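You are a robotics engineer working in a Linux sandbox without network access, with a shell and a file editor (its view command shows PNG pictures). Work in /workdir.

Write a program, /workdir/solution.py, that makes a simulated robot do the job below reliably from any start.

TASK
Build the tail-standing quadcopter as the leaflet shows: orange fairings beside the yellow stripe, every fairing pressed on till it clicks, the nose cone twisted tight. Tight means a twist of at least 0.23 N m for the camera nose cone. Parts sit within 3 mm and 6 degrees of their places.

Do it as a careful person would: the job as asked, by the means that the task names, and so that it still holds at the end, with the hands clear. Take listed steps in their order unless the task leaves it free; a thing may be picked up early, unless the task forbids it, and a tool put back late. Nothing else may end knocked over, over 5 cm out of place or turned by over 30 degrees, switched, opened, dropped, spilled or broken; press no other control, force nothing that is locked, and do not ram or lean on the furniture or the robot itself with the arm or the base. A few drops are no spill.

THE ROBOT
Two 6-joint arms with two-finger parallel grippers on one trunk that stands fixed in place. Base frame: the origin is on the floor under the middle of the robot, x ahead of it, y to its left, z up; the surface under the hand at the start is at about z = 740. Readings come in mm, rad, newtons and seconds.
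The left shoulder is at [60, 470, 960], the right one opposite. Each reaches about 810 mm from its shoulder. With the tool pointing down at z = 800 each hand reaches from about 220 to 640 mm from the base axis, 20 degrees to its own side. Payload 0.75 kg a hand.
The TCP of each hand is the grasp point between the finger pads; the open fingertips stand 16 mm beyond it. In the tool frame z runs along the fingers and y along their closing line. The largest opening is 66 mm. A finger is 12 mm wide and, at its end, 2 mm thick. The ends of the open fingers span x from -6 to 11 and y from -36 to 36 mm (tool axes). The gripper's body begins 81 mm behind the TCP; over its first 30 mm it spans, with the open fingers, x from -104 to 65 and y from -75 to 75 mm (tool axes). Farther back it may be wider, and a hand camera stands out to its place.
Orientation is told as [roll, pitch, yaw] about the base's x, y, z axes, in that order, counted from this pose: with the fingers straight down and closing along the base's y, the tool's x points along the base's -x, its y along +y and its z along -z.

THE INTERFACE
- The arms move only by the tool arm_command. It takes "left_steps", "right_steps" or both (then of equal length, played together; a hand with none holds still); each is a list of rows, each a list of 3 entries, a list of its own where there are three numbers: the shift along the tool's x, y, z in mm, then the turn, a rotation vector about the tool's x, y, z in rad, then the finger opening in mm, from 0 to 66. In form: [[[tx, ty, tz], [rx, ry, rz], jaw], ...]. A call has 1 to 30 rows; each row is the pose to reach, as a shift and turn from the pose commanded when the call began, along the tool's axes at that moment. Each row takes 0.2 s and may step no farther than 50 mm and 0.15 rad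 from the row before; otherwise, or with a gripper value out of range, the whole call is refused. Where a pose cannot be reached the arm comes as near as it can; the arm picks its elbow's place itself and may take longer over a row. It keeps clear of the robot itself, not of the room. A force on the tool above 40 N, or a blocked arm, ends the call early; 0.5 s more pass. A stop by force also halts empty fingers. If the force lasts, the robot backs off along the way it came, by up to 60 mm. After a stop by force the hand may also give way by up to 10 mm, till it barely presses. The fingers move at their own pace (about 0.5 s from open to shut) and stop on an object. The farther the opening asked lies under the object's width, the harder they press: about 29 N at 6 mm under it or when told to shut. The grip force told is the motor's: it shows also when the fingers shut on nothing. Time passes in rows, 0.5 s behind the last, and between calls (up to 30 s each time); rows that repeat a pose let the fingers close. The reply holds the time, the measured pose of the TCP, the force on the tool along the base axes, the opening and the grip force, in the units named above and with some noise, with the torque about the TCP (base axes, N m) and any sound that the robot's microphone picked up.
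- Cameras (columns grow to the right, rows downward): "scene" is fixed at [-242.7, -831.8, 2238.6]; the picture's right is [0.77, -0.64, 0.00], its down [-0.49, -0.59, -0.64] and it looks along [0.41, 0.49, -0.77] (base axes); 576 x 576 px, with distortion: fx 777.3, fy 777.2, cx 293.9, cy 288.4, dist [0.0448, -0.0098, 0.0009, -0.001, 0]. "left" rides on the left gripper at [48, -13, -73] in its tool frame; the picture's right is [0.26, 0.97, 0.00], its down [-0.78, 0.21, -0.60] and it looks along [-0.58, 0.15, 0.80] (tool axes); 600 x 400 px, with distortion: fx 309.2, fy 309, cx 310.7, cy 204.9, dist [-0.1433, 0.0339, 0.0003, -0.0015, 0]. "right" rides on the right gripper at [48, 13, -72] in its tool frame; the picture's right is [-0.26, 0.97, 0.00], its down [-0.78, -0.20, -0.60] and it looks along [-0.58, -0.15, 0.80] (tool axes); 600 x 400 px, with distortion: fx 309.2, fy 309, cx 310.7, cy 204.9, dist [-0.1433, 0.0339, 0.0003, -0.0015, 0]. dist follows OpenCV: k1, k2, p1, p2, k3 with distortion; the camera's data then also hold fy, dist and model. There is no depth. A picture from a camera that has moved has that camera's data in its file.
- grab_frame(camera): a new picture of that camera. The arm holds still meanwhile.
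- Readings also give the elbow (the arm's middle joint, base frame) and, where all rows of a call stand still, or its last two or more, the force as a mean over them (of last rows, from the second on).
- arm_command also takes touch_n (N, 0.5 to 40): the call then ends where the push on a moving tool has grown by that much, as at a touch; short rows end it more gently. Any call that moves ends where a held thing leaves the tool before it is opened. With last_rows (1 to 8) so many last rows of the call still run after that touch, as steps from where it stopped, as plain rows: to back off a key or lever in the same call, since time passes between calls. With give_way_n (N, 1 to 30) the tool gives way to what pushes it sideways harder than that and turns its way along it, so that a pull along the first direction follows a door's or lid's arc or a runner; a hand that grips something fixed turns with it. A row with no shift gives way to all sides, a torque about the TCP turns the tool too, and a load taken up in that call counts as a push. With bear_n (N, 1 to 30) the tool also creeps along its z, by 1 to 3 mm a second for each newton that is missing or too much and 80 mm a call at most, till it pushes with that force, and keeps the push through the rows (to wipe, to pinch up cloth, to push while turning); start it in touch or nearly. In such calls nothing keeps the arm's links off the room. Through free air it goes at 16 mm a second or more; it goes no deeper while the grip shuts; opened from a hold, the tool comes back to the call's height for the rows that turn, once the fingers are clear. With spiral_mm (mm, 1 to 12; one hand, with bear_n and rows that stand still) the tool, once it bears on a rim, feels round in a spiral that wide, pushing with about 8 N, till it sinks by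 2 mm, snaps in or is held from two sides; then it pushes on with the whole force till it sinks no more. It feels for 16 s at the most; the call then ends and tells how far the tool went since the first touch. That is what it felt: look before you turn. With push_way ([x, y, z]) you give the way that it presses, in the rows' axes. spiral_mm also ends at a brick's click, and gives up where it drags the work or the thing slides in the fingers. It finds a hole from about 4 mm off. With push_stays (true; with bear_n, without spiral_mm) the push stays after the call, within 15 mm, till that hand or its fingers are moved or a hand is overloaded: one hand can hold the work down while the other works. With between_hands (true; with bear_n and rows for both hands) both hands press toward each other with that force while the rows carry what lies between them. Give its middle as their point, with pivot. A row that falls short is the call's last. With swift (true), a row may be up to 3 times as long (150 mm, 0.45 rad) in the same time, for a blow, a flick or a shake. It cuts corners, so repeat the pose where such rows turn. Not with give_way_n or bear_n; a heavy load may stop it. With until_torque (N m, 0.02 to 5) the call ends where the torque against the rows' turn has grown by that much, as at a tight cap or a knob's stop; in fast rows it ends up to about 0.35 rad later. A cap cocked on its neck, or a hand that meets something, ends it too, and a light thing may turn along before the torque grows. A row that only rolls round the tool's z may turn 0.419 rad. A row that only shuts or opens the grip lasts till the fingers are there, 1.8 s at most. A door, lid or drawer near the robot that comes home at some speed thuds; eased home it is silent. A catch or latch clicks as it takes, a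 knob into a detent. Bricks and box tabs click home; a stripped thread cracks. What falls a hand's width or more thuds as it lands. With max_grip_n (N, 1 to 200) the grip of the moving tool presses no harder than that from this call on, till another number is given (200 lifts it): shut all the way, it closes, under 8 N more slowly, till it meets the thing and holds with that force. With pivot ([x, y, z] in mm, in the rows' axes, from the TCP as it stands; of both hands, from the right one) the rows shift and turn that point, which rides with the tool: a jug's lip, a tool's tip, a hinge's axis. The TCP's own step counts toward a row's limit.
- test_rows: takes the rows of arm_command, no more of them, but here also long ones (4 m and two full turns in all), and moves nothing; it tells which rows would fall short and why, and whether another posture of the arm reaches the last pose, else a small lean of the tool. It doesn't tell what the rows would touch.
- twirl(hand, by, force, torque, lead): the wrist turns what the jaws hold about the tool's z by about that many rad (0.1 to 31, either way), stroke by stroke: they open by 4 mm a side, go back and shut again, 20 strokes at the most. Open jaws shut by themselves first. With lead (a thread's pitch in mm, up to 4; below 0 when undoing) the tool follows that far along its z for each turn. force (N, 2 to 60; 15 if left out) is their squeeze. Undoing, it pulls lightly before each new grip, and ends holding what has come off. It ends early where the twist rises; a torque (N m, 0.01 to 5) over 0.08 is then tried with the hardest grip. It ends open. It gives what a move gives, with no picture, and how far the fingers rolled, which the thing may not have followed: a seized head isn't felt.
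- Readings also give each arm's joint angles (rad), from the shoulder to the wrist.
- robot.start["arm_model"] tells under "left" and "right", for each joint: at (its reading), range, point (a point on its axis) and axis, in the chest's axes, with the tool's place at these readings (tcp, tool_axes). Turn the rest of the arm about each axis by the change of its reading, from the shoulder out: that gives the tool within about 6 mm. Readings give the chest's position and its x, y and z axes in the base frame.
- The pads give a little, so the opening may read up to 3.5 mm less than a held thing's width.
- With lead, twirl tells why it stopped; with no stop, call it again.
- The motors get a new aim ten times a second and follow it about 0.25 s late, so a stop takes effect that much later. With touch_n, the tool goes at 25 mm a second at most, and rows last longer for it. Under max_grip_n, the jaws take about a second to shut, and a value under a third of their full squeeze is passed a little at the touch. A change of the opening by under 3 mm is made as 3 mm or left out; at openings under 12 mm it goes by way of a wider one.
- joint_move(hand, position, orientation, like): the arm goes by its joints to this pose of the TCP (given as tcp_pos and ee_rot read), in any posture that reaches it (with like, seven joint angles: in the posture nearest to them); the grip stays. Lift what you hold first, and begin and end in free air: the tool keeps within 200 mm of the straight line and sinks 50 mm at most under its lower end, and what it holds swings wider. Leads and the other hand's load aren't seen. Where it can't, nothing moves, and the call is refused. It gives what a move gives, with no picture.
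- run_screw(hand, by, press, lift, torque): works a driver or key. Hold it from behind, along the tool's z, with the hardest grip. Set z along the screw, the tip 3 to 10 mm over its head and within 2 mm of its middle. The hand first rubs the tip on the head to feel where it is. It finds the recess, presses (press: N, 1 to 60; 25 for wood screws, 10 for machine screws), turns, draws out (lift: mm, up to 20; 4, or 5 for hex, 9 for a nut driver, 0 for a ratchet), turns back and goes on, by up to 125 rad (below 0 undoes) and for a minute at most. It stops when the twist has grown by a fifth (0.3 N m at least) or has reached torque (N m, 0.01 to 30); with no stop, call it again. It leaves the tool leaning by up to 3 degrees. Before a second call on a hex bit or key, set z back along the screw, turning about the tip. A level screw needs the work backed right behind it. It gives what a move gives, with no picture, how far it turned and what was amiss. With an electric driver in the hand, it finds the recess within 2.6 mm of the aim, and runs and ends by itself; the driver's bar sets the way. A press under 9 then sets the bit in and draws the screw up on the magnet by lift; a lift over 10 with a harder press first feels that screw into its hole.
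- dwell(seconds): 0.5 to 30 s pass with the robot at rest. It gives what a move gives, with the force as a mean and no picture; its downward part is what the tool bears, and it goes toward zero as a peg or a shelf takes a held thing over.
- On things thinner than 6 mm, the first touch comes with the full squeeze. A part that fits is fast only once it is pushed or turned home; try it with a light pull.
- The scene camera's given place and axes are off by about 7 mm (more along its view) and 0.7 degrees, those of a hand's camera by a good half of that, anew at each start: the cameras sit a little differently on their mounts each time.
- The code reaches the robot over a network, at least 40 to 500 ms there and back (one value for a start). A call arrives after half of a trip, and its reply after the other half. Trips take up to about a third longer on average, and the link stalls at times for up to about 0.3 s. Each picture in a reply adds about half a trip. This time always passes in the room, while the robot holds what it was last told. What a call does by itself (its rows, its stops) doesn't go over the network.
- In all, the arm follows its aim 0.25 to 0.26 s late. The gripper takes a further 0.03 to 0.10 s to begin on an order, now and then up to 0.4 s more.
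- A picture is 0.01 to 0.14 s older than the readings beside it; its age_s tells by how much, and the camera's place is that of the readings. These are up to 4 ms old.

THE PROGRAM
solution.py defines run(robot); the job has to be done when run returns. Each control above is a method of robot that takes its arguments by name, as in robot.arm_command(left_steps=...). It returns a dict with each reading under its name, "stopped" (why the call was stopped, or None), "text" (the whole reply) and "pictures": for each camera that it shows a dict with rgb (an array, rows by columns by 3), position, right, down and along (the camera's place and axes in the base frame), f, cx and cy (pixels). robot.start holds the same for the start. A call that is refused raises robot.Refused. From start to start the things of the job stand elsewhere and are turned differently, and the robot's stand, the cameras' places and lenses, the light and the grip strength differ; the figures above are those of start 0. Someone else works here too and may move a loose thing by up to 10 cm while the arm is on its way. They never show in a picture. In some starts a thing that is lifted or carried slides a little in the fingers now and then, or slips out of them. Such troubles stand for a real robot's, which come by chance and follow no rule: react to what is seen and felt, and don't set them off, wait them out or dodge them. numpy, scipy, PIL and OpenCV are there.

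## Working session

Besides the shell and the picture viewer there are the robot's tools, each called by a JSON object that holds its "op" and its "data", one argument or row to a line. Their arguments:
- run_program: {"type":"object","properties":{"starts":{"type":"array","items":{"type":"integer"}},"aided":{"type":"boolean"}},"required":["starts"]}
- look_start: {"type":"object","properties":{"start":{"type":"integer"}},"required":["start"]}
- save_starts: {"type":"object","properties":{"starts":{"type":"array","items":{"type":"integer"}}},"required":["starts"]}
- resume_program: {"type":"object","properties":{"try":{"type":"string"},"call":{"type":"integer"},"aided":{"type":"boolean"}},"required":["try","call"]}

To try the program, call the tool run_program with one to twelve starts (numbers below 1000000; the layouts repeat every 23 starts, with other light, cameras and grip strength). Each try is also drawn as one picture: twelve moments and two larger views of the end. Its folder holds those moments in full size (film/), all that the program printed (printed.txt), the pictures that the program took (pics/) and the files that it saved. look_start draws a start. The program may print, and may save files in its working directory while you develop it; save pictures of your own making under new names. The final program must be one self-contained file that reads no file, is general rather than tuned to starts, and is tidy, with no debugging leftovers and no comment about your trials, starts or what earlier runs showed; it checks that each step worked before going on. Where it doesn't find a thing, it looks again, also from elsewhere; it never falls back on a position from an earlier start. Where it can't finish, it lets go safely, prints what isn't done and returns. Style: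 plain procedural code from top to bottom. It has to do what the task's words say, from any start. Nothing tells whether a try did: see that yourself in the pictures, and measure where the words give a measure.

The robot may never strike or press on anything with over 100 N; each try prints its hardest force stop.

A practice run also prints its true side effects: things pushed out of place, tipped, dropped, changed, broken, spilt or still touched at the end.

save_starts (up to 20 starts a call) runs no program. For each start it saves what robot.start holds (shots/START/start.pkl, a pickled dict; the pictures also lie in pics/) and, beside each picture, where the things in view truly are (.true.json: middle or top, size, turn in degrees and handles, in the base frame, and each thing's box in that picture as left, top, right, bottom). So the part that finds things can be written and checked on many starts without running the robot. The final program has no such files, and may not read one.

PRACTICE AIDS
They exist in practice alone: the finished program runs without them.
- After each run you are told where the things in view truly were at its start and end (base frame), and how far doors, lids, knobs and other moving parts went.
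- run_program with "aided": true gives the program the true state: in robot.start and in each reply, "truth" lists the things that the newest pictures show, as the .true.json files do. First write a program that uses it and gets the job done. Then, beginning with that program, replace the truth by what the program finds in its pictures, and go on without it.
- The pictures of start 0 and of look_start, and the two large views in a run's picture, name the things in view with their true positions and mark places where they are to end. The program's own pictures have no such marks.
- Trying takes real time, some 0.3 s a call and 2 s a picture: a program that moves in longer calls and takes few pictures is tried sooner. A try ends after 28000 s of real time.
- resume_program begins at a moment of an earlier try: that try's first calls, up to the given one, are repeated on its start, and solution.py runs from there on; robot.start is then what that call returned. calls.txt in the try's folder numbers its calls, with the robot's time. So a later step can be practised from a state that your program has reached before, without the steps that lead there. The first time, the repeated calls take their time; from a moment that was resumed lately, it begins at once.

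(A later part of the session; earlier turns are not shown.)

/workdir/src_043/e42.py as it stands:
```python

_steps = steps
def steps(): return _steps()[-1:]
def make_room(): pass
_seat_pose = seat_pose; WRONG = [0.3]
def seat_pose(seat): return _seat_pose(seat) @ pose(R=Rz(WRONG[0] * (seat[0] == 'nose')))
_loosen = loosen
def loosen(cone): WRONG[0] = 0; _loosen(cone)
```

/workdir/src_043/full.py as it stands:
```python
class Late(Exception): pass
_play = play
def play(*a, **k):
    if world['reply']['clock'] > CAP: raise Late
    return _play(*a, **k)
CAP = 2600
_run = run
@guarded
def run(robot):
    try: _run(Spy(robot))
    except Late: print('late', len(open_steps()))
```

```bash
cd /workdir; cat e42.py dbg.py full.py mk.sh; cat src/find.py
```

```text
#!/bin/bash
cd /workdir/src; cat head.py vision.py parts.py arm.py calib.py hand.py find.py plan.py watch.py task.py "$@" > ../solution.py; python3 -m py_compile ../solution.py


# ---------------------------------------------------------------- finding things by colour and outline

def corners_of(shape):
    return np.vstack([hull[3] for hull in shape['hulls']])


def resting(shape, up):
    """The pose in which a body rests on the table, with its middle over the origin and this direction of its own upward."""
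    up = unit(np.array(up, float))
    across = unit(np.cross(up, [1e-6, 0, 1]))
    R = np.array([np.cross(across, up), across, up])
    return pose([*-(R @ middle_of(shape))[:2], -(corners_of(shape) @ up).min()], R)


def is_lying(T):
    return T[2, 2] < 0.7


def stuffing_of(shape):
    """Points spread evenly through the inside of a body."""
    corners = corners_of(shape)
    points = np.random.default_rng(0).uniform(corners.min(0), corners.max(0), (20000, 3))
    inside = [(points @ planes[:, :3].T + planes[:, 3]).max(1) < -1 for planes, _, _, _ in shape['hulls']]
    return points[np.any(inside, 0)][:200]


def kind_of(shape, tint, count, period, span, standing, *fallen):
    """period is the turn after which it looks the same (0: any), and span the range of turns in which its outline is sought.
    standing lists its upright pose on the table, and fallen the directions of its own that point up when it has fallen over."""
    shape['stuffing'] = stuffing_of(shape)
    return dict(shape=shape, tint=tint, count=count, period=period, span=span, rests=standing + [resting(shape, up) for up in fallen])


FULL, QUARTER_TURN = 2 * np.pi, np.pi / 2
NOSE_DOWN = [(np.cos(tilt), 0, -np.sin(tilt)) for tilt in (0.15, 0.5, 0.85, 1.2)]
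KINDS = dict(
    jig=kind_of(JIG, 'solid', 1, FULL, 0, [pose()]),
    leaflet=kind_of(LEAFLET, 'solid', 1, FULL, 1.4, [pose((-70, 0, 0))]),
    stand=kind_of(STAND, 'white', 1, np.pi, np.pi, [pose()]),
    battery=kind_of(BATTERY, 'blue', 1, QUARTER_TURN, QUARTER_TURN, [pose()], (1, 0, 0)),
    orange=kind_of(FAIRING, 'orange', 2, 0, 0, [pose()], *NOSE_DOWN),
    cone=kind_of(CONE, 'dark', 1, FULL, 0, [pose()], (1, 0, -0.31)),
    white=kind_of(FAIRING, 'white', 2, 0, 0, [pose()], *NOSE_DOWN),
    wing=kind_of(WING, 'dark', 4, FULL, FULL, [pose((-45, 0, 0))], (0.169, 1, 0), (0.169, -1, 0)),
    motor=kind_of(MOTOR, 'solid', 4, 0, 0, [], (1, 0, 0.143), (0, 0, -1)))
TABLE_X, TABLE_Y = (240, 900), (-640, 560)
WORK_SPACE = new_shape()
add_hull(WORK_SPACE, list(itertools.product(TABLE_X, TABLE_Y, (0, 80))))


def table_grid(step):
    return np.array([(x, y, world['jig'][2, 3]) for x in np.arange(*TABLE_X, step) for y in np.arange(*TABLE_Y, step)])


def above(value, level, width):
    return np.clip((value - level) / width + 0.5, 0, 1)


def tints(view):
    """For each colour that matters, how well every pixel has it; colours are judged against that of the table."""
    if 'tints' not in view:
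        level = np.log(view['tone'] + 4)
        points = table_grid(15)
        points = points[in_picture(view, pixels_of(view, points)) & ~hidden(points, view['T'][:3, 3], bodies_but(), 2.0)]
        table = sample(level, pixels_of(view, points)[None])[0] if len(points) else np.zeros((0, 3))
        table = table[table[:, 0] - table[:, 2] < -0.12]
        colours = world.setdefault(('table', view['camera']), [])
        if len(table) >= (200 if colours else 20):
            colours.append(np.median(table, 0))
        level -= np.median(colours or [np.log([85, 100, 112])], 0).astype(np.float32)
        light, warmth = level.mean(2), level[..., 0] - level[..., 2]
        lime = level[..., 1] - (level[..., 0] + level[..., 2]) / 2
        dark = above(warmth - 3 * lime - 0.15 * light, 0.24, 0.16) * above(-light, 0.2, 0.2)
        dark *= above(-warmth, -0.36, 0.12) * above(warmth, -0.2, 0.15)
        white = above(warmth, 0.17, 0.12) * above(-warmth, -0.7, 0.2) * above(light + 4 * lime, -0.65, 0.3)
        view['tints'] = dict(dark=dark, white=white, solid=np.maximum(dark, above(warmth, 0.14, 0.12)),
                             orange=above(warmth, 0.9, 0.3), blue=above(-warmth, 0.2, 0.15),
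                             yellow=above(warmth, 0.9, 0.3) * above(lime, 0.12, 0.1))
    return view['tints']


def things_of(*kinds):
    return [thing for thing in world['things'] if thing['kind'] in kinds]


def thing_at(*seat):
    return next((thing for thing in world['things'] if thing['seat'] == seat), None)


def add_thing(kind, T, seat=None):
    """seat is None on the table, misses lists the holds with which a move failed, done tells that it is fitted for good,
    and seen_in and clarity are the number and the clarity of the picture in which it was last measured."""
    world['things'].append(dict(kind=kind, T=T, seat=seat, misses=[], done=False, seen_in=0, clarity=0.0))
    return world['things'][-1]


def forget(*gone):
    world['things'] = [thing for thing in world['things'] if not any(thing is lost for lost in gone)]


def is_known(thing):
    return any(thing is known for known in world['things'])


def missing(kind):
    return KINDS[kind]['count'] - len(things_of(kind))


def bodies_but(*left_out):
    """The jig and all known things, each as (shape, pose)."""
    things = [thing for thing in world['things'] if not any(thing is gone for gone in left_out)]
    return [(JIG, world['jig'])] + [(KINDS[thing['kind']]['shape'], thing['T']) for thing in things]


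def on_level(view, pixel, height):
    """The point at this height that a pixel shows."""
    eye, ray = view['T'][:3, 3], view['T'][:3, :3] @ rays_of(view['lens'], pixel)[0]
    return eye + ray * (height - eye[2]) / min(ray[2], -1e-3)


def colour_maps(view, kind, others):
    """What each pixel is worth inside a thing's outline, and what it costs just outside."""
    free = view['free'] & (cv2.dilate(cover(view, others), np.ones((3, 3), np.uint8)) == 0)
    if view['camera'] == 'scene':
        free &= cover(view, [(WORK_SPACE, pose((0, 0, world['jig'][2, 3])))]) > 0
    tint = tints(view)[KINDS[kind]['tint']] * free
    return np.dstack([2 * tint - free, tint]).astype(np.float32)


def slide(view, shape, poses, maps, reach, size=16):
    """Slide each pose across the table by up to reach mm. Gives the best fit of an outline to the colours, and its pose."""
    middle = apply(poses[0], middle_of(shape))
    centre = pixels_of(view, middle)
    shapes = [outlines(view, shape, T) for T in poses]
    if not all(shapes):
        return -1.0, poses[0]
    zoom = size / max(np.abs(polygon - centre).max() for polygons in shapes for polygon in polygons)
    half, rim = size + size // 8, np.ones((size // 4 + 1,) * 2, np.uint8)
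    steps = int(reach * zoom * view['lens']['f'] / apply(inv(view['T']), middle)[2] + 0.7)
    patch = cv2.warpAffine(maps, np.c_[zoom * np.eye(2), half + steps - zoom * centre], (2 * (half + steps) + 1,) * 2)
    gain, loss = cv2.split(patch)
    best = (-np.inf,)
    for T, polygons in zip(poses, shapes):
        inside = filled([(polygon - centre) * zoom + half for polygon in polygons], (2 * half + 1,) * 2).astype(np.float32)
        around = cv2.dilate(inside, rim) - inside
        score = (cv2.matchTemplate(gain, inside / inside.sum(), cv2.TM_CCORR)
                 - cv2.matchTemplate(loss, around / around.sum(), cv2.TM_CCORR))
        if score.max() > best[0]:
            best = score.max(), T, np.array(np.unravel_index(score.argmax(), score.shape))[::-1] - steps
    return best[0], pose(on_level(view, centre + best[2] / zoom, middle[2]) - middle) @ best[1]


def search(view, kind, rests, others):
    """Poses on the table at which the picture may show a thing of this kind beside the other bodies, with their scores."""
    shape = KINDS[kind]['shape']
    maps = colour_maps(view, kind, others)
    middle, extent = middle_of(shape), max(hull[2] for hull in shape['hulls'])
    step = max(60.0, 0.6 * extent)
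    seen = cv2.integral(maps[..., 1])
    found = []
    for rest in rests:
        span = FULL if is_lying(rest) else KINDS[kind]['span']
        yaws = np.arange(-span / 2, span / 2 + 0.01, np.pi / 9)
        for cell in table_grid(step):
            X = apply(inv(view['T']), cell + [0, 0, apply(rest, middle)[2]])
            if X[2] < max(50.0, 0.7 * np.hypot(X[0], X[1])):
                continue
            scale, centre = view['lens']['f'] / X[2], project(view['lens'], X)
            (u0, v0), (u1, v1) = np.clip([centre - 0.6 * step * scale, centre + 0.6 * step * scale], 0, maps.shape[1::-1]).astype(int)
            if seen[v1, u1] + seen[v0, u0] - seen[v0, u1] - seen[v1, u0] < 0.3 * (min(extent, 0.6 * step) * scale) ** 2:
                continue
            score, T = slide(view, shape, [pose(cell, Rz(yaw)) @ rest for yaw in yaws], maps, 0.6 * step)
            for fine in (0.15, 0.06):
                if score > 0.1:
                    spins = [0] if len(yaws) == 1 else fine * np.array([0, -1, 1, -2, 2])
                    score, T = slide(view, shape, [turned(T, spin, middle) for spin in spins], maps, 0.3 * extent, 32)
            x, y, _ = apply(T, middle)
            if score > 0.2 and TABLE_X[0] < x < TABLE_X[1] and TABLE_Y[0] < y < TABLE_Y[1]:
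                found.append((score, T))
    best = []
    for score, T in sorted(found, key=lambda entry: -entry[0]):
        if all(np.abs(gap(T, better) / [4, 4, 4, 0.1, 0.1, 0.1]).max() > 1 for _, better in best):
            best.append((score, T))
    return best[:8 * len(rests)]


def sharpness(view, T):
    """Pixels to the millimetre at a pose."""
    return view['lens']['f'] / np.linalg.norm(T[:3, 3] - view['T'][:3, 3])


def showing(view, shape, T, others):
    """The pixels at which points spread through a body show, and what share of those points they are."""
    points = apply(T, shape['stuffing'])
    X = apply(inv(view['T']), points)
    pixels = project(view['lens'], X)
    seen = np.flatnonzero((X[:, 2] > 0.6 * np.hypot(X[:, 0], X[:, 1])) & in_picture(view, pixels, 1))
    seen = seen[~hidden(points[seen], view['T'][:3, 3], others, 0.5)]
    return pixels[seen].round().astype(int), len(seen) / len(points)


def clarity(view, T, shown):
    """How well a picture tells a thing's place on the table: from near, from above and unhidden."""
    return sharpness(view, T) * unit(view['T'][:3, 3] - T[:3, 3])[2] * shown


def colour_share(view, kind, pixels):
    return tints(view)[KINDS[kind]['tint']][pixels[:, 1], pixels[:, 0]].mean() if len(pixels) else 0.0


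def spread_about(point, T, sizes):
    """The covariance of the nudges of a pose that shift it and turn it about a point by these sizes."""
    lever = np.eye(6)
    lever[:3, 3:] = np.cross(point - T[:3, 3], np.eye(3)).T
    return lever @ np.diag(sizes) ** 2 @ lever.T


def measure(view, kind, T, others, shift=4.0, spin=0.1, rise=0.7):
    """Lay a resting thing's edges on the picture. Adds how much of it shows, and how much of that has its colour."""
    shape = KINDS[kind]['shape']
    if is_lying(T):
        rock = 0.15 if shape is FAIRING else 0.05
        spread = spread_about(apply(T, middle_of(shape)), T, [shift, shift, rise + 0.5, rock, rock, 1.5 * spin])
    else:
        spread = np.diag([shift, shift, rise, 0.002, 0.002, spin if KINDS[kind]['period'] else 1e-4]) ** 2
    far = np.clip((1.5 * max(shift, rise) + 1) * sharpness(view, T), 2.5, 9)
    fit = match(view, shape, T, spread, others, np.geomspace(far, 1.5, 5))
    pixels, fit['shown'] = showing(view, shape, fit['T'], others)
    fit['colour'] = colour_share(view, kind, pixels)
    return fit


def evidence(fit):
    """The edge samples that fit, less a part of those that don't."""
    return fit['count'] * (1.4 - 0.4 / max(fit['share'], 0.01))


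def best_guess(view, kind, others):
    """The best fit of a thing of this kind on the table beside the other bodies, or None. Only close pictures show fallen things."""
    shape, close, found = KINDS[kind]['shape'], view['camera'] in HANDS and world['ready'], []
    for score, T in search(view, kind, [rest for rest in KINDS[kind]['rests'] if close or not is_lying(rest)], others):
        if not is_lying(T) or clarity(view, T, 1.0) > 0.5:
            fit = measure(view, kind, T, others, 10.0 if kind == 'leaflet' else 4.0)
            fit['worth'] = score + fit['share'] * min(1, 0.5 + fit['shown']) - 0.15 * (is_lying(T) and kind != 'motor')
            sound = fit['share'] > 0.45 and fit['colour'] > 0.55 and fit['worth'] > 0.85
            if sound and gaps(balls_in(shape, fit['T']), solids_of(others)).min() > -7:
                found.append(fit)
    best = max(found, key=lambda fit: fit['worth'], default=None)
    if best and shape is FAIRING:
        rivals = [fit for fit in found if np.linalg.norm((fit['T'] - best['T'])[:3] @ [*middle_of(shape), 1]) < 25]
        return max(rivals, key=lambda fit: evidence(fit) + 40 * fit['worth'])
    return best


def discover(view, kind):
    """Add the thing of this kind that the picture shows best among those not yet known. Tells whether there is one."""
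    fit = best_guess(view, kind, bodies_but())
    if fit:
        add_thing(kind, fit['T']).update(seen_in=view['number'], fit=fit, clarity=0.5 * clarity(view, fit['T'], fit['shown']))
        note('found', view['camera'], kind, fit['T'][:3, 3], fit['T'][:3, 2], fit['worth'], fit['share'])
    return fit is not Nonecat: e42.py: No such file or directory
cat: dbg.py: No such file or directory
cat: full.py: No such file or directory
```

```bash
cd /workdir/src; cat e42.py dbg.py full.py; sed -n 1,125p plan.py
```

```text
_steps = steps
def steps(): return _steps()[-1:]
def make_room(): pass
_seat_pose = seat_pose; WRONG = [0.3]
def seat_pose(seat): return _seat_pose(seat) @ pose(R=Rz(WRONG[0] * (seat[0] == 'nose')))
_loosen = loosen
def loosen(cone): WRONG[0] = 0; _loosen(cone)

import pickle, time, copy, os, sys
np.set_printoptions(suppress=True, precision=2, linewidth=200)
LOG = dict(calls=[], pics=[]); T0 = time.time()
def slim(r): return {k: v for k, v in r.items() if k not in ('pictures', 'arm_model')}
class Spy:
    def __init__(s, robot, n0=0):
        s.r = robot; s.start = robot.start; s.Refused = robot.Refused; s.n = n0; s.truth = robot.start.get('truth')
    def __getattr__(s, name):
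        f = getattr(s.r, name)
        def call(**kw):
            s.n += 1
            flush()
            t0 = time.time(); r = f(**kw); LOG['t_' + name] = LOG.get('t_' + name, 0) + time.time() - t0
            if r.get('truth'): s.truth = r['truth']
            e = dict(n=s.n, name=name, kw={k: v for k, v in kw.items() if 'steps' not in k}, r=slim(r), tag=LOG.get('tag', ''),
                     aim={h: arms[h]['aim'].copy() for h in arms if 'aim' in arms[h]})
            with open('calls.pkl', 'ab') as out: pickle.dump(e, out)
            if name == 'grab_frame':
                c = kw['camera']
                LOG['pics'].append(dict(n=s.n, tag=LOG.get('tag', ''), cam=c, r=r, state=slim(world['reply']), snap=snapshot(True)))
            else:
                ex = [l for l in r['text'].split('\n') if not l.startswith(('left_', 'right_', 'chest', 'clock', 'stop')) and 'joints allow' not in l]
                if ex or r['stopped']: note('!!', (r['stopped'] or '')[:110], ' | '.join(ex)[:220])
            return r
        return call
def flush():
    if LOG['pics']:
        with open('log.pkl', 'ab') as out: pickle.dump(dict(LOG['pics'].pop(), after=snapshot(True)), out)
    if LOG.get('notes'):
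        with open('notes.txt', 'a') as out: out.write(''.join('%d %s\n' % (n, ' '.join(fmt(x) for x in a)) for n, a in LOG.pop('notes')))
def snapshot(light=False):
    memo = {id(t['view']): 0 for t in world.get('things', []) + [a['held'] for a in arms.values() if a['held']] if 'view' in t}
    return copy.deepcopy(({k: v for k, v in world.items() if k not in ('robot', 'reply') and not (light and k in ('sightings', 'scene'))}, arms), memo)
def checkpoint(name):
    pickle.dump((world['robot'].n, snapshot()), open(f'cp_{name}.pkl', 'wb')); print('CP', name, world['robot'].n)
def restore(robot, path, call=None):
    import glob
    n, (w, a) = pickle.load(open(glob.glob('/workdir/runs/' + path)[0], 'rb'))
    world.clear(); world.update(w); arms.update(a); world['robot'] = Spy(robot, call or n)
    if 'left_tcp_pos' in robot.start: take_readings(robot.start)
    else: take_readings(world['robot'].dwell(seconds=0.5))
def dump():
    print('real', int(time.time() - T0), {k[2:]: int(v) for k, v in LOG.items() if k.startswith('t_')})
    import resource; print('MB', resource.getrusage(0).ru_maxrss // 1024, 'cpu', int(time.process_time())); flush()
def tag(t): LOG['tag'] = t
def truth(name):
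    t = world['robot'].truth
    t = t['things'] if isinstance(t, dict) and 'things' in t else t
    return [x for x in t if x['name'] == name]
D = np.radians
def guarded(f):
    def run(robot):
        try: f(robot)
        except Exception:
            import traceback; print(traceback.format_exc()[-1200:])
        dump()
    return run
def note(*a):
    LOG.setdefault('notes', []).append((getattr(world.get('robot'), 'n', 0), copy.deepcopy(a)))
def fmt(x):
    if isinstance(x, (float, np.floating)): return '%.2f' % x
    if isinstance(x, (np.ndarray, list)): return '[' + ' '.join(('%.1f' if abs(v) > 0.25 else '%.2f') % v for v in x) + ']'
    if isinstance(x, tuple) and len(x) == 16: return '%.0f,%.0f,%.0f,z%.1f' % (x[3], x[7], np.degrees(np.arctan2(x[4], x[0])), x[10])
    if isinstance(x, tuple): return '(' + ','.join(fmt(v) for v in x) + ')'
    return str(x)
def stage():
    take_readings(world['robot'].dwell(seconds=0.5))
    pickle.dump((world['robot'].n, snapshot()), open(f"cp_{world['robot'].n}.pkl", 'wb')); note('CP', len(open_steps()), 'open', world['reply']['clock'])
class Late(Exception): pass
_play = play
def play(*a, **k):
    if world['reply']['clock'] > CAP: raise Late
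    return _play(*a, **k)
CAP = 2600
_run = run
@guarded
def run(robot):
    try: _run(Spy(robot))
    except Late: print('late', len(open_steps()))


# ---------------------------------------------------------------- where parts go, and how a hand gets them there

TIP = np.array([3.3, 0, 13])
LOOK_BACK = 95.0
# By how many mm the room that is wanted around the hand is cut down, step by step, where there is no other way.
SLACKS = (0.0, 1.2, 2.4, 4.0)
LEANS, WING_LEANS = (12, 24, 33, 40, 46, 51, 56, 62, 68), (0, 10, 20, 30, 38, 45, 51, 56, 61, 66)
RIGHTING_LEANS, SHIFTING_LEANS = (44, 50, 56, 62), (75, 90, 105, 120, 135)


def pinch(point, headings, leans, width, openings, cost=0.0, use='standing', short=0.0, rolls=None):
    """Grasps with the fingertips at a point of a part, or short of it; T is the tool's pose in the part's frame.

    width is what the jaws then read, and openings are the roomy and the tight one to come with.
    A grasp is of use for a 'standing' or a 'lying' part, or is a 'makeshift' that only gets a standing one into the open."""
    angles = itertools.product(headings, np.radians(leans), np.radians(rolls or ((0, 180) if use == 'lying' else (0,))))
    return [dict(T=pose(point - R @ (TIP + [0, 0, short]), R), point=np.array(point, float), width=width, openings=openings,
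                 cost=cost, use=use) for R in itertools.starmap(leaning, angles)]


CONE_HEADINGS = np.arange(24) * np.pi / 12
FAIRING_GRASPS = (pinch((0, 0, 14), [0], LEANS, 33.6, (48, 41)) + pinch((0, 0, 23), [0], LEANS, 33.6, (48, 41), 1)
                  + pinch((0, 0, 24), [0, np.pi / 48], range(33, 46, 3), 33.6, (46, 40), 3, 'makeshift', rolls=(-35, -25, 25, 35))
                  + pinch((0, 0, 15), [0], RIGHTING_LEANS + SHIFTING_LEANS, 33.6, (52, 44), use='lying'))
GRASPS = dict(
    wing=(pinch((24, 0, 26), [0, np.pi], WING_LEANS, 11.4, (32, 21)) + pinch((20, 0, 37), [0, np.pi], WING_LEANS, 11.4, (32, 21), 0.4)
          + pinch((26.9, 3, 24), [-QUARTER_TURN], RIGHTING_LEANS + (75, 90), 52.5, (66, 62), use='lying')
          + pinch((26.9, -3, 24), [QUARTER_TURN], RIGHTING_LEANS + (75, 90), 52.5, (66, 62), use='lying')),
    motor=(pinch((0, 0, 13), [0], LEANS, 12.3, (24, 20))
           + pinch((0, 0, 13), [0], RIGHTING_LEANS + (68,), 12.3, (36, 24), use='lying', rolls=(0,))
           + pinch((0, 0, 13), [0], RIGHTING_LEANS, 12.3, (36, 24), 6, 'lying', rolls=(180,))
           + pinch((0, 0, -11), [0], SHIFTING_LEANS, 20.5, (42, 32), use='lying')),
    orange=FAIRING_GRASPS,
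    white=FAIRING_GRASPS,
    battery=(pinch((0, 0, 58), [0], LEANS, 26.8, (46, 39)) + pinch((0, 0, 66), [0], LEANS, 26.8, (46, 39), 1)
             + pinch((0, 0, 58), [-0.3, 0.3], LEANS, 26.8, (46, 39), 3, 'makeshift')
             + pinch((0, 0, 66), [-0.3, 0.3], LEANS, 26.8, (46, 39), 4, 'makeshift')
             + pinch((0, 0, 45), [0], RIGHTING_LEANS + SHIFTING_LEANS, 26.8, (46, 39), use='lying')),
    cone=(pinch((0, 0, 22), CONE_HEADINGS, LEANS, 54.5, (66, 62)) + pinch((0, 0, 33), CONE_HEADINGS, LEANS, 54.5, (66, 62), 1)
          + pinch((0, 0, 43), CONE_HEADINGS, LEANS, 53.5, (66, 62), 3, 'makeshift')
          + pinch((0, 0, 43), CONE_HEADINGS, LEANS[-4:], 52.0, (66, 62), 5, 'makeshift', short=7)
          + pinch((0, 0, 26), [np.pi], RIGHTING_LEANS + (68,) + SHIFTING_LEANS, 54.5, (66, 62), use='lying')))
# The point of each part that leads into its seat.
FEET = dict(dict.fromkeys(GRASPS, (0, 0, 0)), wing=(2.1, 0, 0), motor=(0, 0, MOTOR_FOOT))
# For each sort of seat, in mm above a part's place there: where its foot meets the rim, how far down it must
# come to be surely in, and how far down it must be led before it may be let go.
SEATS = dict(slot=(71, 58, 50), ring=(22.4, 18, 13), stand=(22.4, 18, 10), cap=(FLANGE_TOP, 2.8, 0), bay=(56, 52, 25), nose=(6, 4.4, 3),
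             table=(0, 0, 0))
# And the height at which it may be moved sideways over the seat and what stands up from that.
CLEAR_HEIGHTS = dict(slot=83, ring=40, stand=40, cap=27, bay=68, nose=34, table=15)
BEARERS = dict(ring='slot', cap='ring')


def table_seat(T):
    return 'table', tuple(T.flat)


def seat_pose(seat):
    """Where a part ends in a seat."""
    sort, k = seat
    if sort == 'table':
        return np.reshape(k, (4, 4))
    if sort == 'stand':
        return bearer_of(seat)['T'] @ pose((STAND_SEATS[k], 0, STAND_HEIGHT))
    if sort == 'ring':
        return levelled(bearer_of(seat)['T'] @ pose((RING_PLACE, 0, RING_HEIGHT)))
    if sort == 'cap':
        return levelled(bearer_of(seat)['T'])
    if sort == 'slot':
        return world['fuselage'] @ pose(R=Rz(DIAGONALS[k])) @ pose((RAIL_PLACE, 0, SLOT_FLOOR))
    if sort == 'bay':
        return world['fuselage'] @ pose((0, 0, BAY_FLOOR), Rz(DIAGONALS[0]))
    return world['fuselage'] @ pose((0, 0, SHOULDER_RING), Rz(QUARTER_TURN))


def steps():
    """The leaflet's steps as (kind, seat); within each step the seats far from the robot come first."""
    far_first = sorted(range(4), key=lambda k: -(Rz(world['stripe'] + DIAGONALS[k])[:2, 0] @ [1, 0.1]))
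    return ([('wing', ('slot', k)) for k in far_first] + [('motor', ('ring', k)) for k in far_first]
            + [('orange' if np.cos(DIAGONALS[k]) < 0 else 'white', ('cap', k)) for k in far_first]
            + [('battery', ('bay', 0)), ('cone', ('nose', 0))])


def bearer_of(seat):
    """The thing that a seat is part of, unless that is the fuselage or the table."""
    if seat[0] == 'stand':
        return next(iter(things_of('stand')), None)
    return thing_at(BEARERS[seat[0]], seat[1]) if seat[0] in BEARERS else None


def seat_exists(seat):
    return bearer_of(seat) is not None or seat[0] not in ('stand', *BEARERS)


def vacant_seats(kind):
    """The seats for a kind of part that exist by now and are empty."""
    seats = [('stand', k) for k in range(4) if kind == 'motor']
    seats += [seat for part, seat in steps() if part == kind] if world['ready'] else []
    return [seat for seat in seats if seat_exists(seat) and not thing_at(*seat)]


def holds_for(kind, use, leans=None):
    """Holds (hand, number of the grasp) of one use, if wanted only those that lean within a range of degrees."""
    low, high = leans or (0, 180)
    return [(hand, number) for hand in HANDS for number, grasp in enumerate(GRASPS[kind])
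            if grasp['use'] == use and low - 1 < np.degrees(np.arccos(-grasp['T'][2, 2])) < high + 1]


def backed(T, distance):
    """A tool pose drawn back along the fingers; a hand that leans far over its camera is righted a little on the way."""
    lean = np.arccos(np.clip(-T[2, 2], -1, 1)) * (T[2, 0] < 0)
    return T @ pose((0, 0, -distance), Ry(0.45 * max(lean - 0.45, 0) * distance / LOOK_BACK))


def strain(q):
    """How awkward a posture is: nearly stretched, with a straight wrist, or much twisted."""
    beyond = np.maximum([0.75 - q[2], 0.55 - q[4], q[4] - 1.9, abs(q[3]) - 1.1, abs(q[5]) - 1.5], 0)
    return ((beyond / [0.22, 0.22, 0.2, 1.0, 1.0]) ** 2).sum()


def crowding(hand, q, opening, solids, slack=0.0):
    """How tight the room around the hand is; endless where it might touch."""
    balls = balls_of(hand, q, opening)
```

```bash
cd /workdir; sed -n 125,400p src/plan.py; cat ed.py
```

```text
    balls = balls_of(hand, q, opening)
    room = (np.minimum(gaps(balls, solids), balls[:, 2] - balls[:, 3] - world['jig'][2, 3] + 0.2 * MARGINS) + slack + world['slack']) / MARGINS
    fingers = 2 * len(FINGER_BALLS)
    lack = np.maximum([1 - room[:fingers].min(), 1 - room[fingers:].min()], 0)
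    return np.inf if lack.max() > 0.75 else 4 * (lack ** 2).sum()


def station_cost(hand, tool, rise, opening, width, solids, limit=np.inf, slack=0.0):
    """The cost of opening and shutting the fingers at a tool pose that the hand reaches along them or from rise mm above."""
    reach = 602.0 + 0.7 * min(slack + world['slack'], 2)
    q = joints_for(hand, tool, reach)
    over = None if q is None else joints_for(hand, raised(tool, rise), reach + 0.5)
    if over is None:
        return np.inf
    cost = max(strain(q), strain(over)) + 0.7 * (1 + tool[2, 2]) + 6 * tool[2, 1] ** 2
    if cost < limit:
        cost += max(crowding(hand, q, jaws, solids, slack) for jaws in (opening, width))
    for distance in (25, 55, LOOK_BACK):
        q = joints_for(hand, backed(tool, distance), reach) if cost < limit else None
        if q is None:
            return np.inf
        cost += 0.3 * crowding(hand, q, opening, solids, slack)
    return cost


def best_station(hand, kind, T, grasp, rise, solids, tight, slack=0.0):
    """The best way to have a part at T in this grasp: its cost, the turn of the part about its axis, and the jaws' opening."""
    spins = np.arange(0, FULL - 0.01, KINDS[kind]['period'] or np.pi / 24)
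    tools = T @ np.array([pose(R=Rz(spin)) for spin in spins]) @ grasp['T']
    spans = np.linalg.norm(tools[:, :3, 3] - HAND_LENGTH * tools[:, :3, 2] - arms[hand]['shoulder'], axis=1)
    best = np.inf, 0.0, 66
    for k in np.argsort(spans):
        if spans[k] < 620 and tools[k, 2, 2] < -0.3 and abs(tools[k, 2, 1]) < 0.42:
            for opening, extra in zip(grasp['openings'], (0, tight)):
                if extra < best[0]:
                    cost = station_cost(hand, tools[k], rise, opening, grasp['width'], solids, best[0] - extra, slack)
                    best = min(best, (cost + extra, spins[k], opening))
    return best


def stations(kind, T, rise, holds, solids, tight=1.0):
    """The best station for each of the holds that will do for a part at T."""
    found = {}
    for hand, number in holds:
        if np.linalg.norm(T[:3, 3] - arms[hand]['shoulder']) < 850:
            cost, spin, opening = best_station(hand, kind, T, GRASPS[kind][number], rise + 10, solids, tight)
            if cost < np.inf:
                found[hand, number] = cost + GRASPS[kind][number]['cost'], spin, opening
    return found


def placings(kind, seat, holds, solids, tight=1.0):
    """The stations for letting a part go in a seat."""
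    free = SEATS[seat[0]][2]
    return stations(kind, raised(seat_pose(seat), free), CLEAR_HEIGHTS[seat[0]] - 10 - free, holds, solids, tight)


def depth_of(thing):
    """How far a part must rise to be out of its seat."""
    return max(SEATS[thing['seat'][0]][0] - gap(thing['T'], seat_pose(thing['seat']))[2], 0) if thing['seat'] else 0


def least_cost(options):
    return min(options.values(), default=(np.inf,))[0]


def surroundings(*left_out, more=()):
    return solids_of(bodies_but(*left_out) + [(TRUNK, pose())] + list(more))


def pickings(thing, solids):
    """The stations for picking a part up; holds that failed on it cost more."""
    kind, found = thing['kind'], {}
    for use in ('lying',) if is_lying(thing['T']) else ('standing', 'makeshift'):
        if least_cost(found) > 3:
            found.update(stations(kind, thing['T'], depth_of(thing), holds_for(kind, use), solids))
    return {hold: (cost + 0.5 * len(thing['misses']) + thing['misses'].count(hold), *rest) for hold, (cost, *rest) in found.items()}


def stopovers(kind, rest, solids):
    """Free seats in which a part may wait, upright or in another rest, each with a cost for nearness to other things."""
    if kind == 'motor' and rest is None:
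        return [(seat, 0.0) for seat in vacant_seats(kind)]
    period = KINDS[kind]['period'] if rest is None else FULL
    found = []
    for x, y in itertools.product(range(295, 600, 55), range(-480, 481, 60)):
        for yaw in np.arange(0, period - 0.01, np.pi / 6) if period else [0.0]:
            T = pose((x, y, world['jig'][2, 3]), Rz(yaw)) @ (pose() if rest is None else rest)
            room = gaps(balls_in(KINDS[kind]['shape'], T), solids, 70.0).min()
            if room > 22:
                found.append((table_seat(T), ((70 - room) / 45) ** 2))
    return found


def cheapest(options, count):
    """The cheapest few holds of each hand."""
    ranked = sorted(options, key=options.get)
    return [hold for hand in HANDS for hold in [hold for hold in ranked if hold[0] == hand][:count]]


def move_of(cost, thing, hold, station, seat):
    grasp = GRASPS[thing['kind']][hold[1]]
    grasp = dict(grasp, T=pose(R=Rz(station[1])) @ grasp['T'])
    return dict(cost=cost, thing=thing, hold=hold, hand=hold[0], grasp=grasp, opening=station[2], seat=seat)


def cheapest_move(moves):
    return min(filter(None, moves), key=lambda move: move['cost'], default=None)


def plan_stopover(thing, picking, onward, rest=None, future=()):
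    """The best move to a stopover from which one of the onward holds, each with its further cost, can take the part."""
    kind, solids, later = thing['kind'], surroundings(thing), surroundings(thing, more=future)
    first, best = cheapest(picking, 4), None
    for stop, nearness in sorted(stopovers(kind, rest, later) if picking else [], key=lambda entry: entry[1]):
        limit = best['cost'] - 0.1 - least_cost(picking) - nearness if best else np.inf
        holds = [hold for hold in onward if onward[hold] < limit]
        taking = stations(kind, seat_pose(stop), SEATS[stop[0]][0], holds, later)
        further = min((cost + onward[hold] for hold, (cost, _, _) in taking.items()), default=np.inf)
        if further < limit and np.abs(gap(seat_pose(stop), thing['T']) / [20, 20, 20, 0.2, 0.2, 0.2]).max() > 1:
            putting = placings(kind, stop, first, solids)
            best = cheapest_move([best] + [move_of(picking[hold][0] + cost + nearness + further, thing, hold, picking[hold], stop)
                                           for hold, (cost, _, _) in putting.items()])
    return best


def plan_move(things, seat, placing):
    """The next move that brings one of the standing things toward the seat: straight there, or to a stopover first."""
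    picks = [(thing, pickings(thing, surroundings(thing))) for thing in things]
    best = cheapest_move(move_of(station[0] + placing[hold][0], thing, hold, station, seat)
                         for thing, picking in picks for hold, station in picking.items() if hold in placing)
    thing, picking = min(picks, key=lambda pick: least_cost(pick[1]))
    if least_cost(picking) + least_cost(placing) + 2.5 < (best['cost'] if best else np.inf):
        detour = plan_stopover(thing, picking, {hold: placing[hold][0] + 2.5 for hold in cheapest(placing, 3)})
        best = cheapest_move([best, detour and detour['seat'] != seat and detour])
    return best


def finished_shapes():
    """The wings and fairings as they will stand on the fuselage."""
    wings = [seat_pose(('slot', k)) for k in range(4)]
    return [(WING, T) for T in wings] + [(FAIRING, T @ pose((RING_PLACE, 0, RING_HEIGHT))) for T in wings]


def loose_parts():
    return [thing for thing in things_of(*GRASPS) if thing['seat'] is None]


def plan_opening(thing, picking):
    """A move that stands a part up in the open or, if it lies awkwardly for that, lays it down better."""
    kind, future = thing['kind'], finished_shapes()
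    easy = [hold for hold in holds_for(kind, 'standing', (30, 33)) if GRASPS[kind][hold[1]]['cost'] == 0]
    easy = dict.fromkeys(easy[::len(easy) // 8 + 1], 0.0)
    if not is_lying(thing['T']):
        return plan_stopover(thing, picking, easy, None, future)
    righting = holds_for(kind, 'lying', (0, 68))
    move = plan_stopover(thing, {hold: picking[hold] for hold in righting if hold in picking}, easy, None, future)
    if move is None or move['cost'] > 7:
        flattest = max(KINDS[kind]['rests'], key=lambda rest: rest[2, :2] @ thing['T'][2, :2] - abs(rest[2, 2]))
        move = cheapest_move([move, plan_stopover(thing, picking, dict.fromkeys(holds_for(kind, 'lying', (56, 56)), 4.0), flattest, future)])
    return move


def plan_clearing(thing):
    """A move that sets a part in the open or, where no hand gets at it, the neighbour that is most in the way."""
    picking = pickings(thing, surroundings(thing))
    moves = [plan_opening(thing, picking)]
    if moves[0] is None or least_cost(picking) > 4:
        neighbours = [near for near in loose_parts() if near is not thing and np.linalg.norm((near['T'] - thing['T'])[:3, 3]) < 170]
        gains = [(least_cost(pickings(thing, surroundings(thing, near))), np.linalg.norm((near['T'] - thing['T'])[:3, 3]), k)
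                 for k, near in enumerate(neighbours)]
        for cost, _, k in sorted(gains):
            if moves[0] is None or cost < least_cost(picking) - 2:
                move = plan_opening(neighbours[k], pickings(neighbours[k], surroundings(neighbours[k])))
                if move:
                    return move
    return moves[0]


def shut_in_part():
    """A part that can hardly be picked up once the wings stand on the fuselage, the one that is easiest now."""
    costs = []
    for thing in loose_parts():
        if thing['kind'] != 'wing':
            later = least_cost(pickings(thing, surroundings(thing, more=finished_shapes())))
            now = least_cost(pickings(thing, surroundings(thing))) if later > 2.5 else later
            if later == np.inf or later > now + 1.5:
                costs.append((now, thing))
    return min(costs, key=lambda entry: entry[0], default=(0, None))[1]


# ---------------------------------------------------------------- travelling

def moving_balls(hand, q):
    """Spheres for the arm and for what it holds."""
    arm = arms[hand]
    balls = balls_of(hand, q, max(arm['jaw'], arm['width']))
    held = arm['held']
    return np.vstack([balls, balls_in(KINDS[held['kind']]['shape'], tool_at(hand, q) @ held['grip'])]) if held else balls


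def ascent(hand, q, floor):
    """Joint vectors that lead up from q till the hand and its load are above the floor."""
    balls, T = moving_balls(hand, q), tool_at(hand, q)
    height = floor - (balls[:, 2] - balls[:, 3]).min()
    return straight(hand, T, within_reach(hand, raised(T, height), 600.0), 25.0) if height > 3 else []


def travel(hand, goal):
    """Go up, across and down to a joint vector, no higher than is needed to pass over everything."""
    arm, table = arms[hand], world['jig'][2, 3]
    solids = surroundings(arm['held'])
    apart = balls_of(other(hand), arms[other(hand)]['q'], 66)
    best = 0.0, None
    for floor in (100, 165, 220, 290):
        up, down = ascent(hand, arm['q'], table + floor), ascent(hand, goal, table + floor)
        if up is None or down is None:
            continue
        first, last = ([arm['q']] + up)[-1], ([goal] + down)[-1]
        across = np.linspace(first, last, int(np.abs(last - first).max() / 0.04) + 2)
        room = min([30.0] + [5 * gaps(moving_balls(hand, q), solids).min() for q in up + down])
        for k, q in enumerate(across):
            balls = moving_balls(hand, q)
            spare = min(gaps(balls, solids).min(), (balls[:, 2] - balls[:, 3]).min() - table - 70,
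                        (cdist(balls[:, :3], apart[:, :3]) - balls[:, 3:] - apart[:, 3]).min())
            room = min(room, spare * (2 if k in (0, len(across) - 1) else 1))
        if room > best[0]:
            best = room, up + [first, last] + down[::-1] + [goal]
        if room > 20:
            break
    note('travel', floor, best[0])
    return best[1] is not None and drive(hand, best[1], 35.0 if arm['held'] else 45.0)


def rest_posture(hand, eye):
    """A posture beside the table in which the arm hides least of it from the eye."""
    rays = unit(table_grid(50) - eye)

    def shade(q):
        balls = balls_of(hand, q, 66)
        return (np.linalg.norm(np.cross(rays[:, None], balls[:, :3] - eye), axis=2) < balls[:, 3] + 15).any(1).sum() + abs(q[0])

    side = np.sign(arms[hand]['shoulder'][1])
    return min((np.array([side * swing, tilt, 2.15, 0, 1.3, 0]) for swing in (0.3, 0.6, 0.9, 1.2) for tilt in (-0.75, -0.45)), key=shade)


def park(hand):
    return np.abs(arms[hand]['q'] - arms[hand]['rest']).max() < 0.1 or travel(hand, arms[hand]['rest'])
def sub(path, old, new, count=1):
    path = path if '/' in path or path == 'p1.py' else 'src/' + path
    s = open(path).read(); assert s.count(old) >= 1, (path, old); open(path, 'w').write(s.replace(old, new) if count == 0 else s.replace(old, new, count))
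def func(path, name, new):
    import re
    path = 'src/' + path; s = open(path).read()
    m = re.search(r'^def %s\(.*?(?=^\S|\Z)' % name, s, re.S | re.M) if False else None
    lines = s.split('\n'); a = next(i for i, l in enumerate(lines) if l.startswith('def %s(' % name))
    b = next((i for i in range(a + 1, len(lines)) if lines[i][:1] not in ('', ' ')), len(lines))
    while lines[b - 1] == '': b -= 1
    if new: lines[a:b] = new.strip('\n').split('\n')
    else: lines[a:b + 2] = []
    open(path, 'w').write('\n'.join(lines))
```

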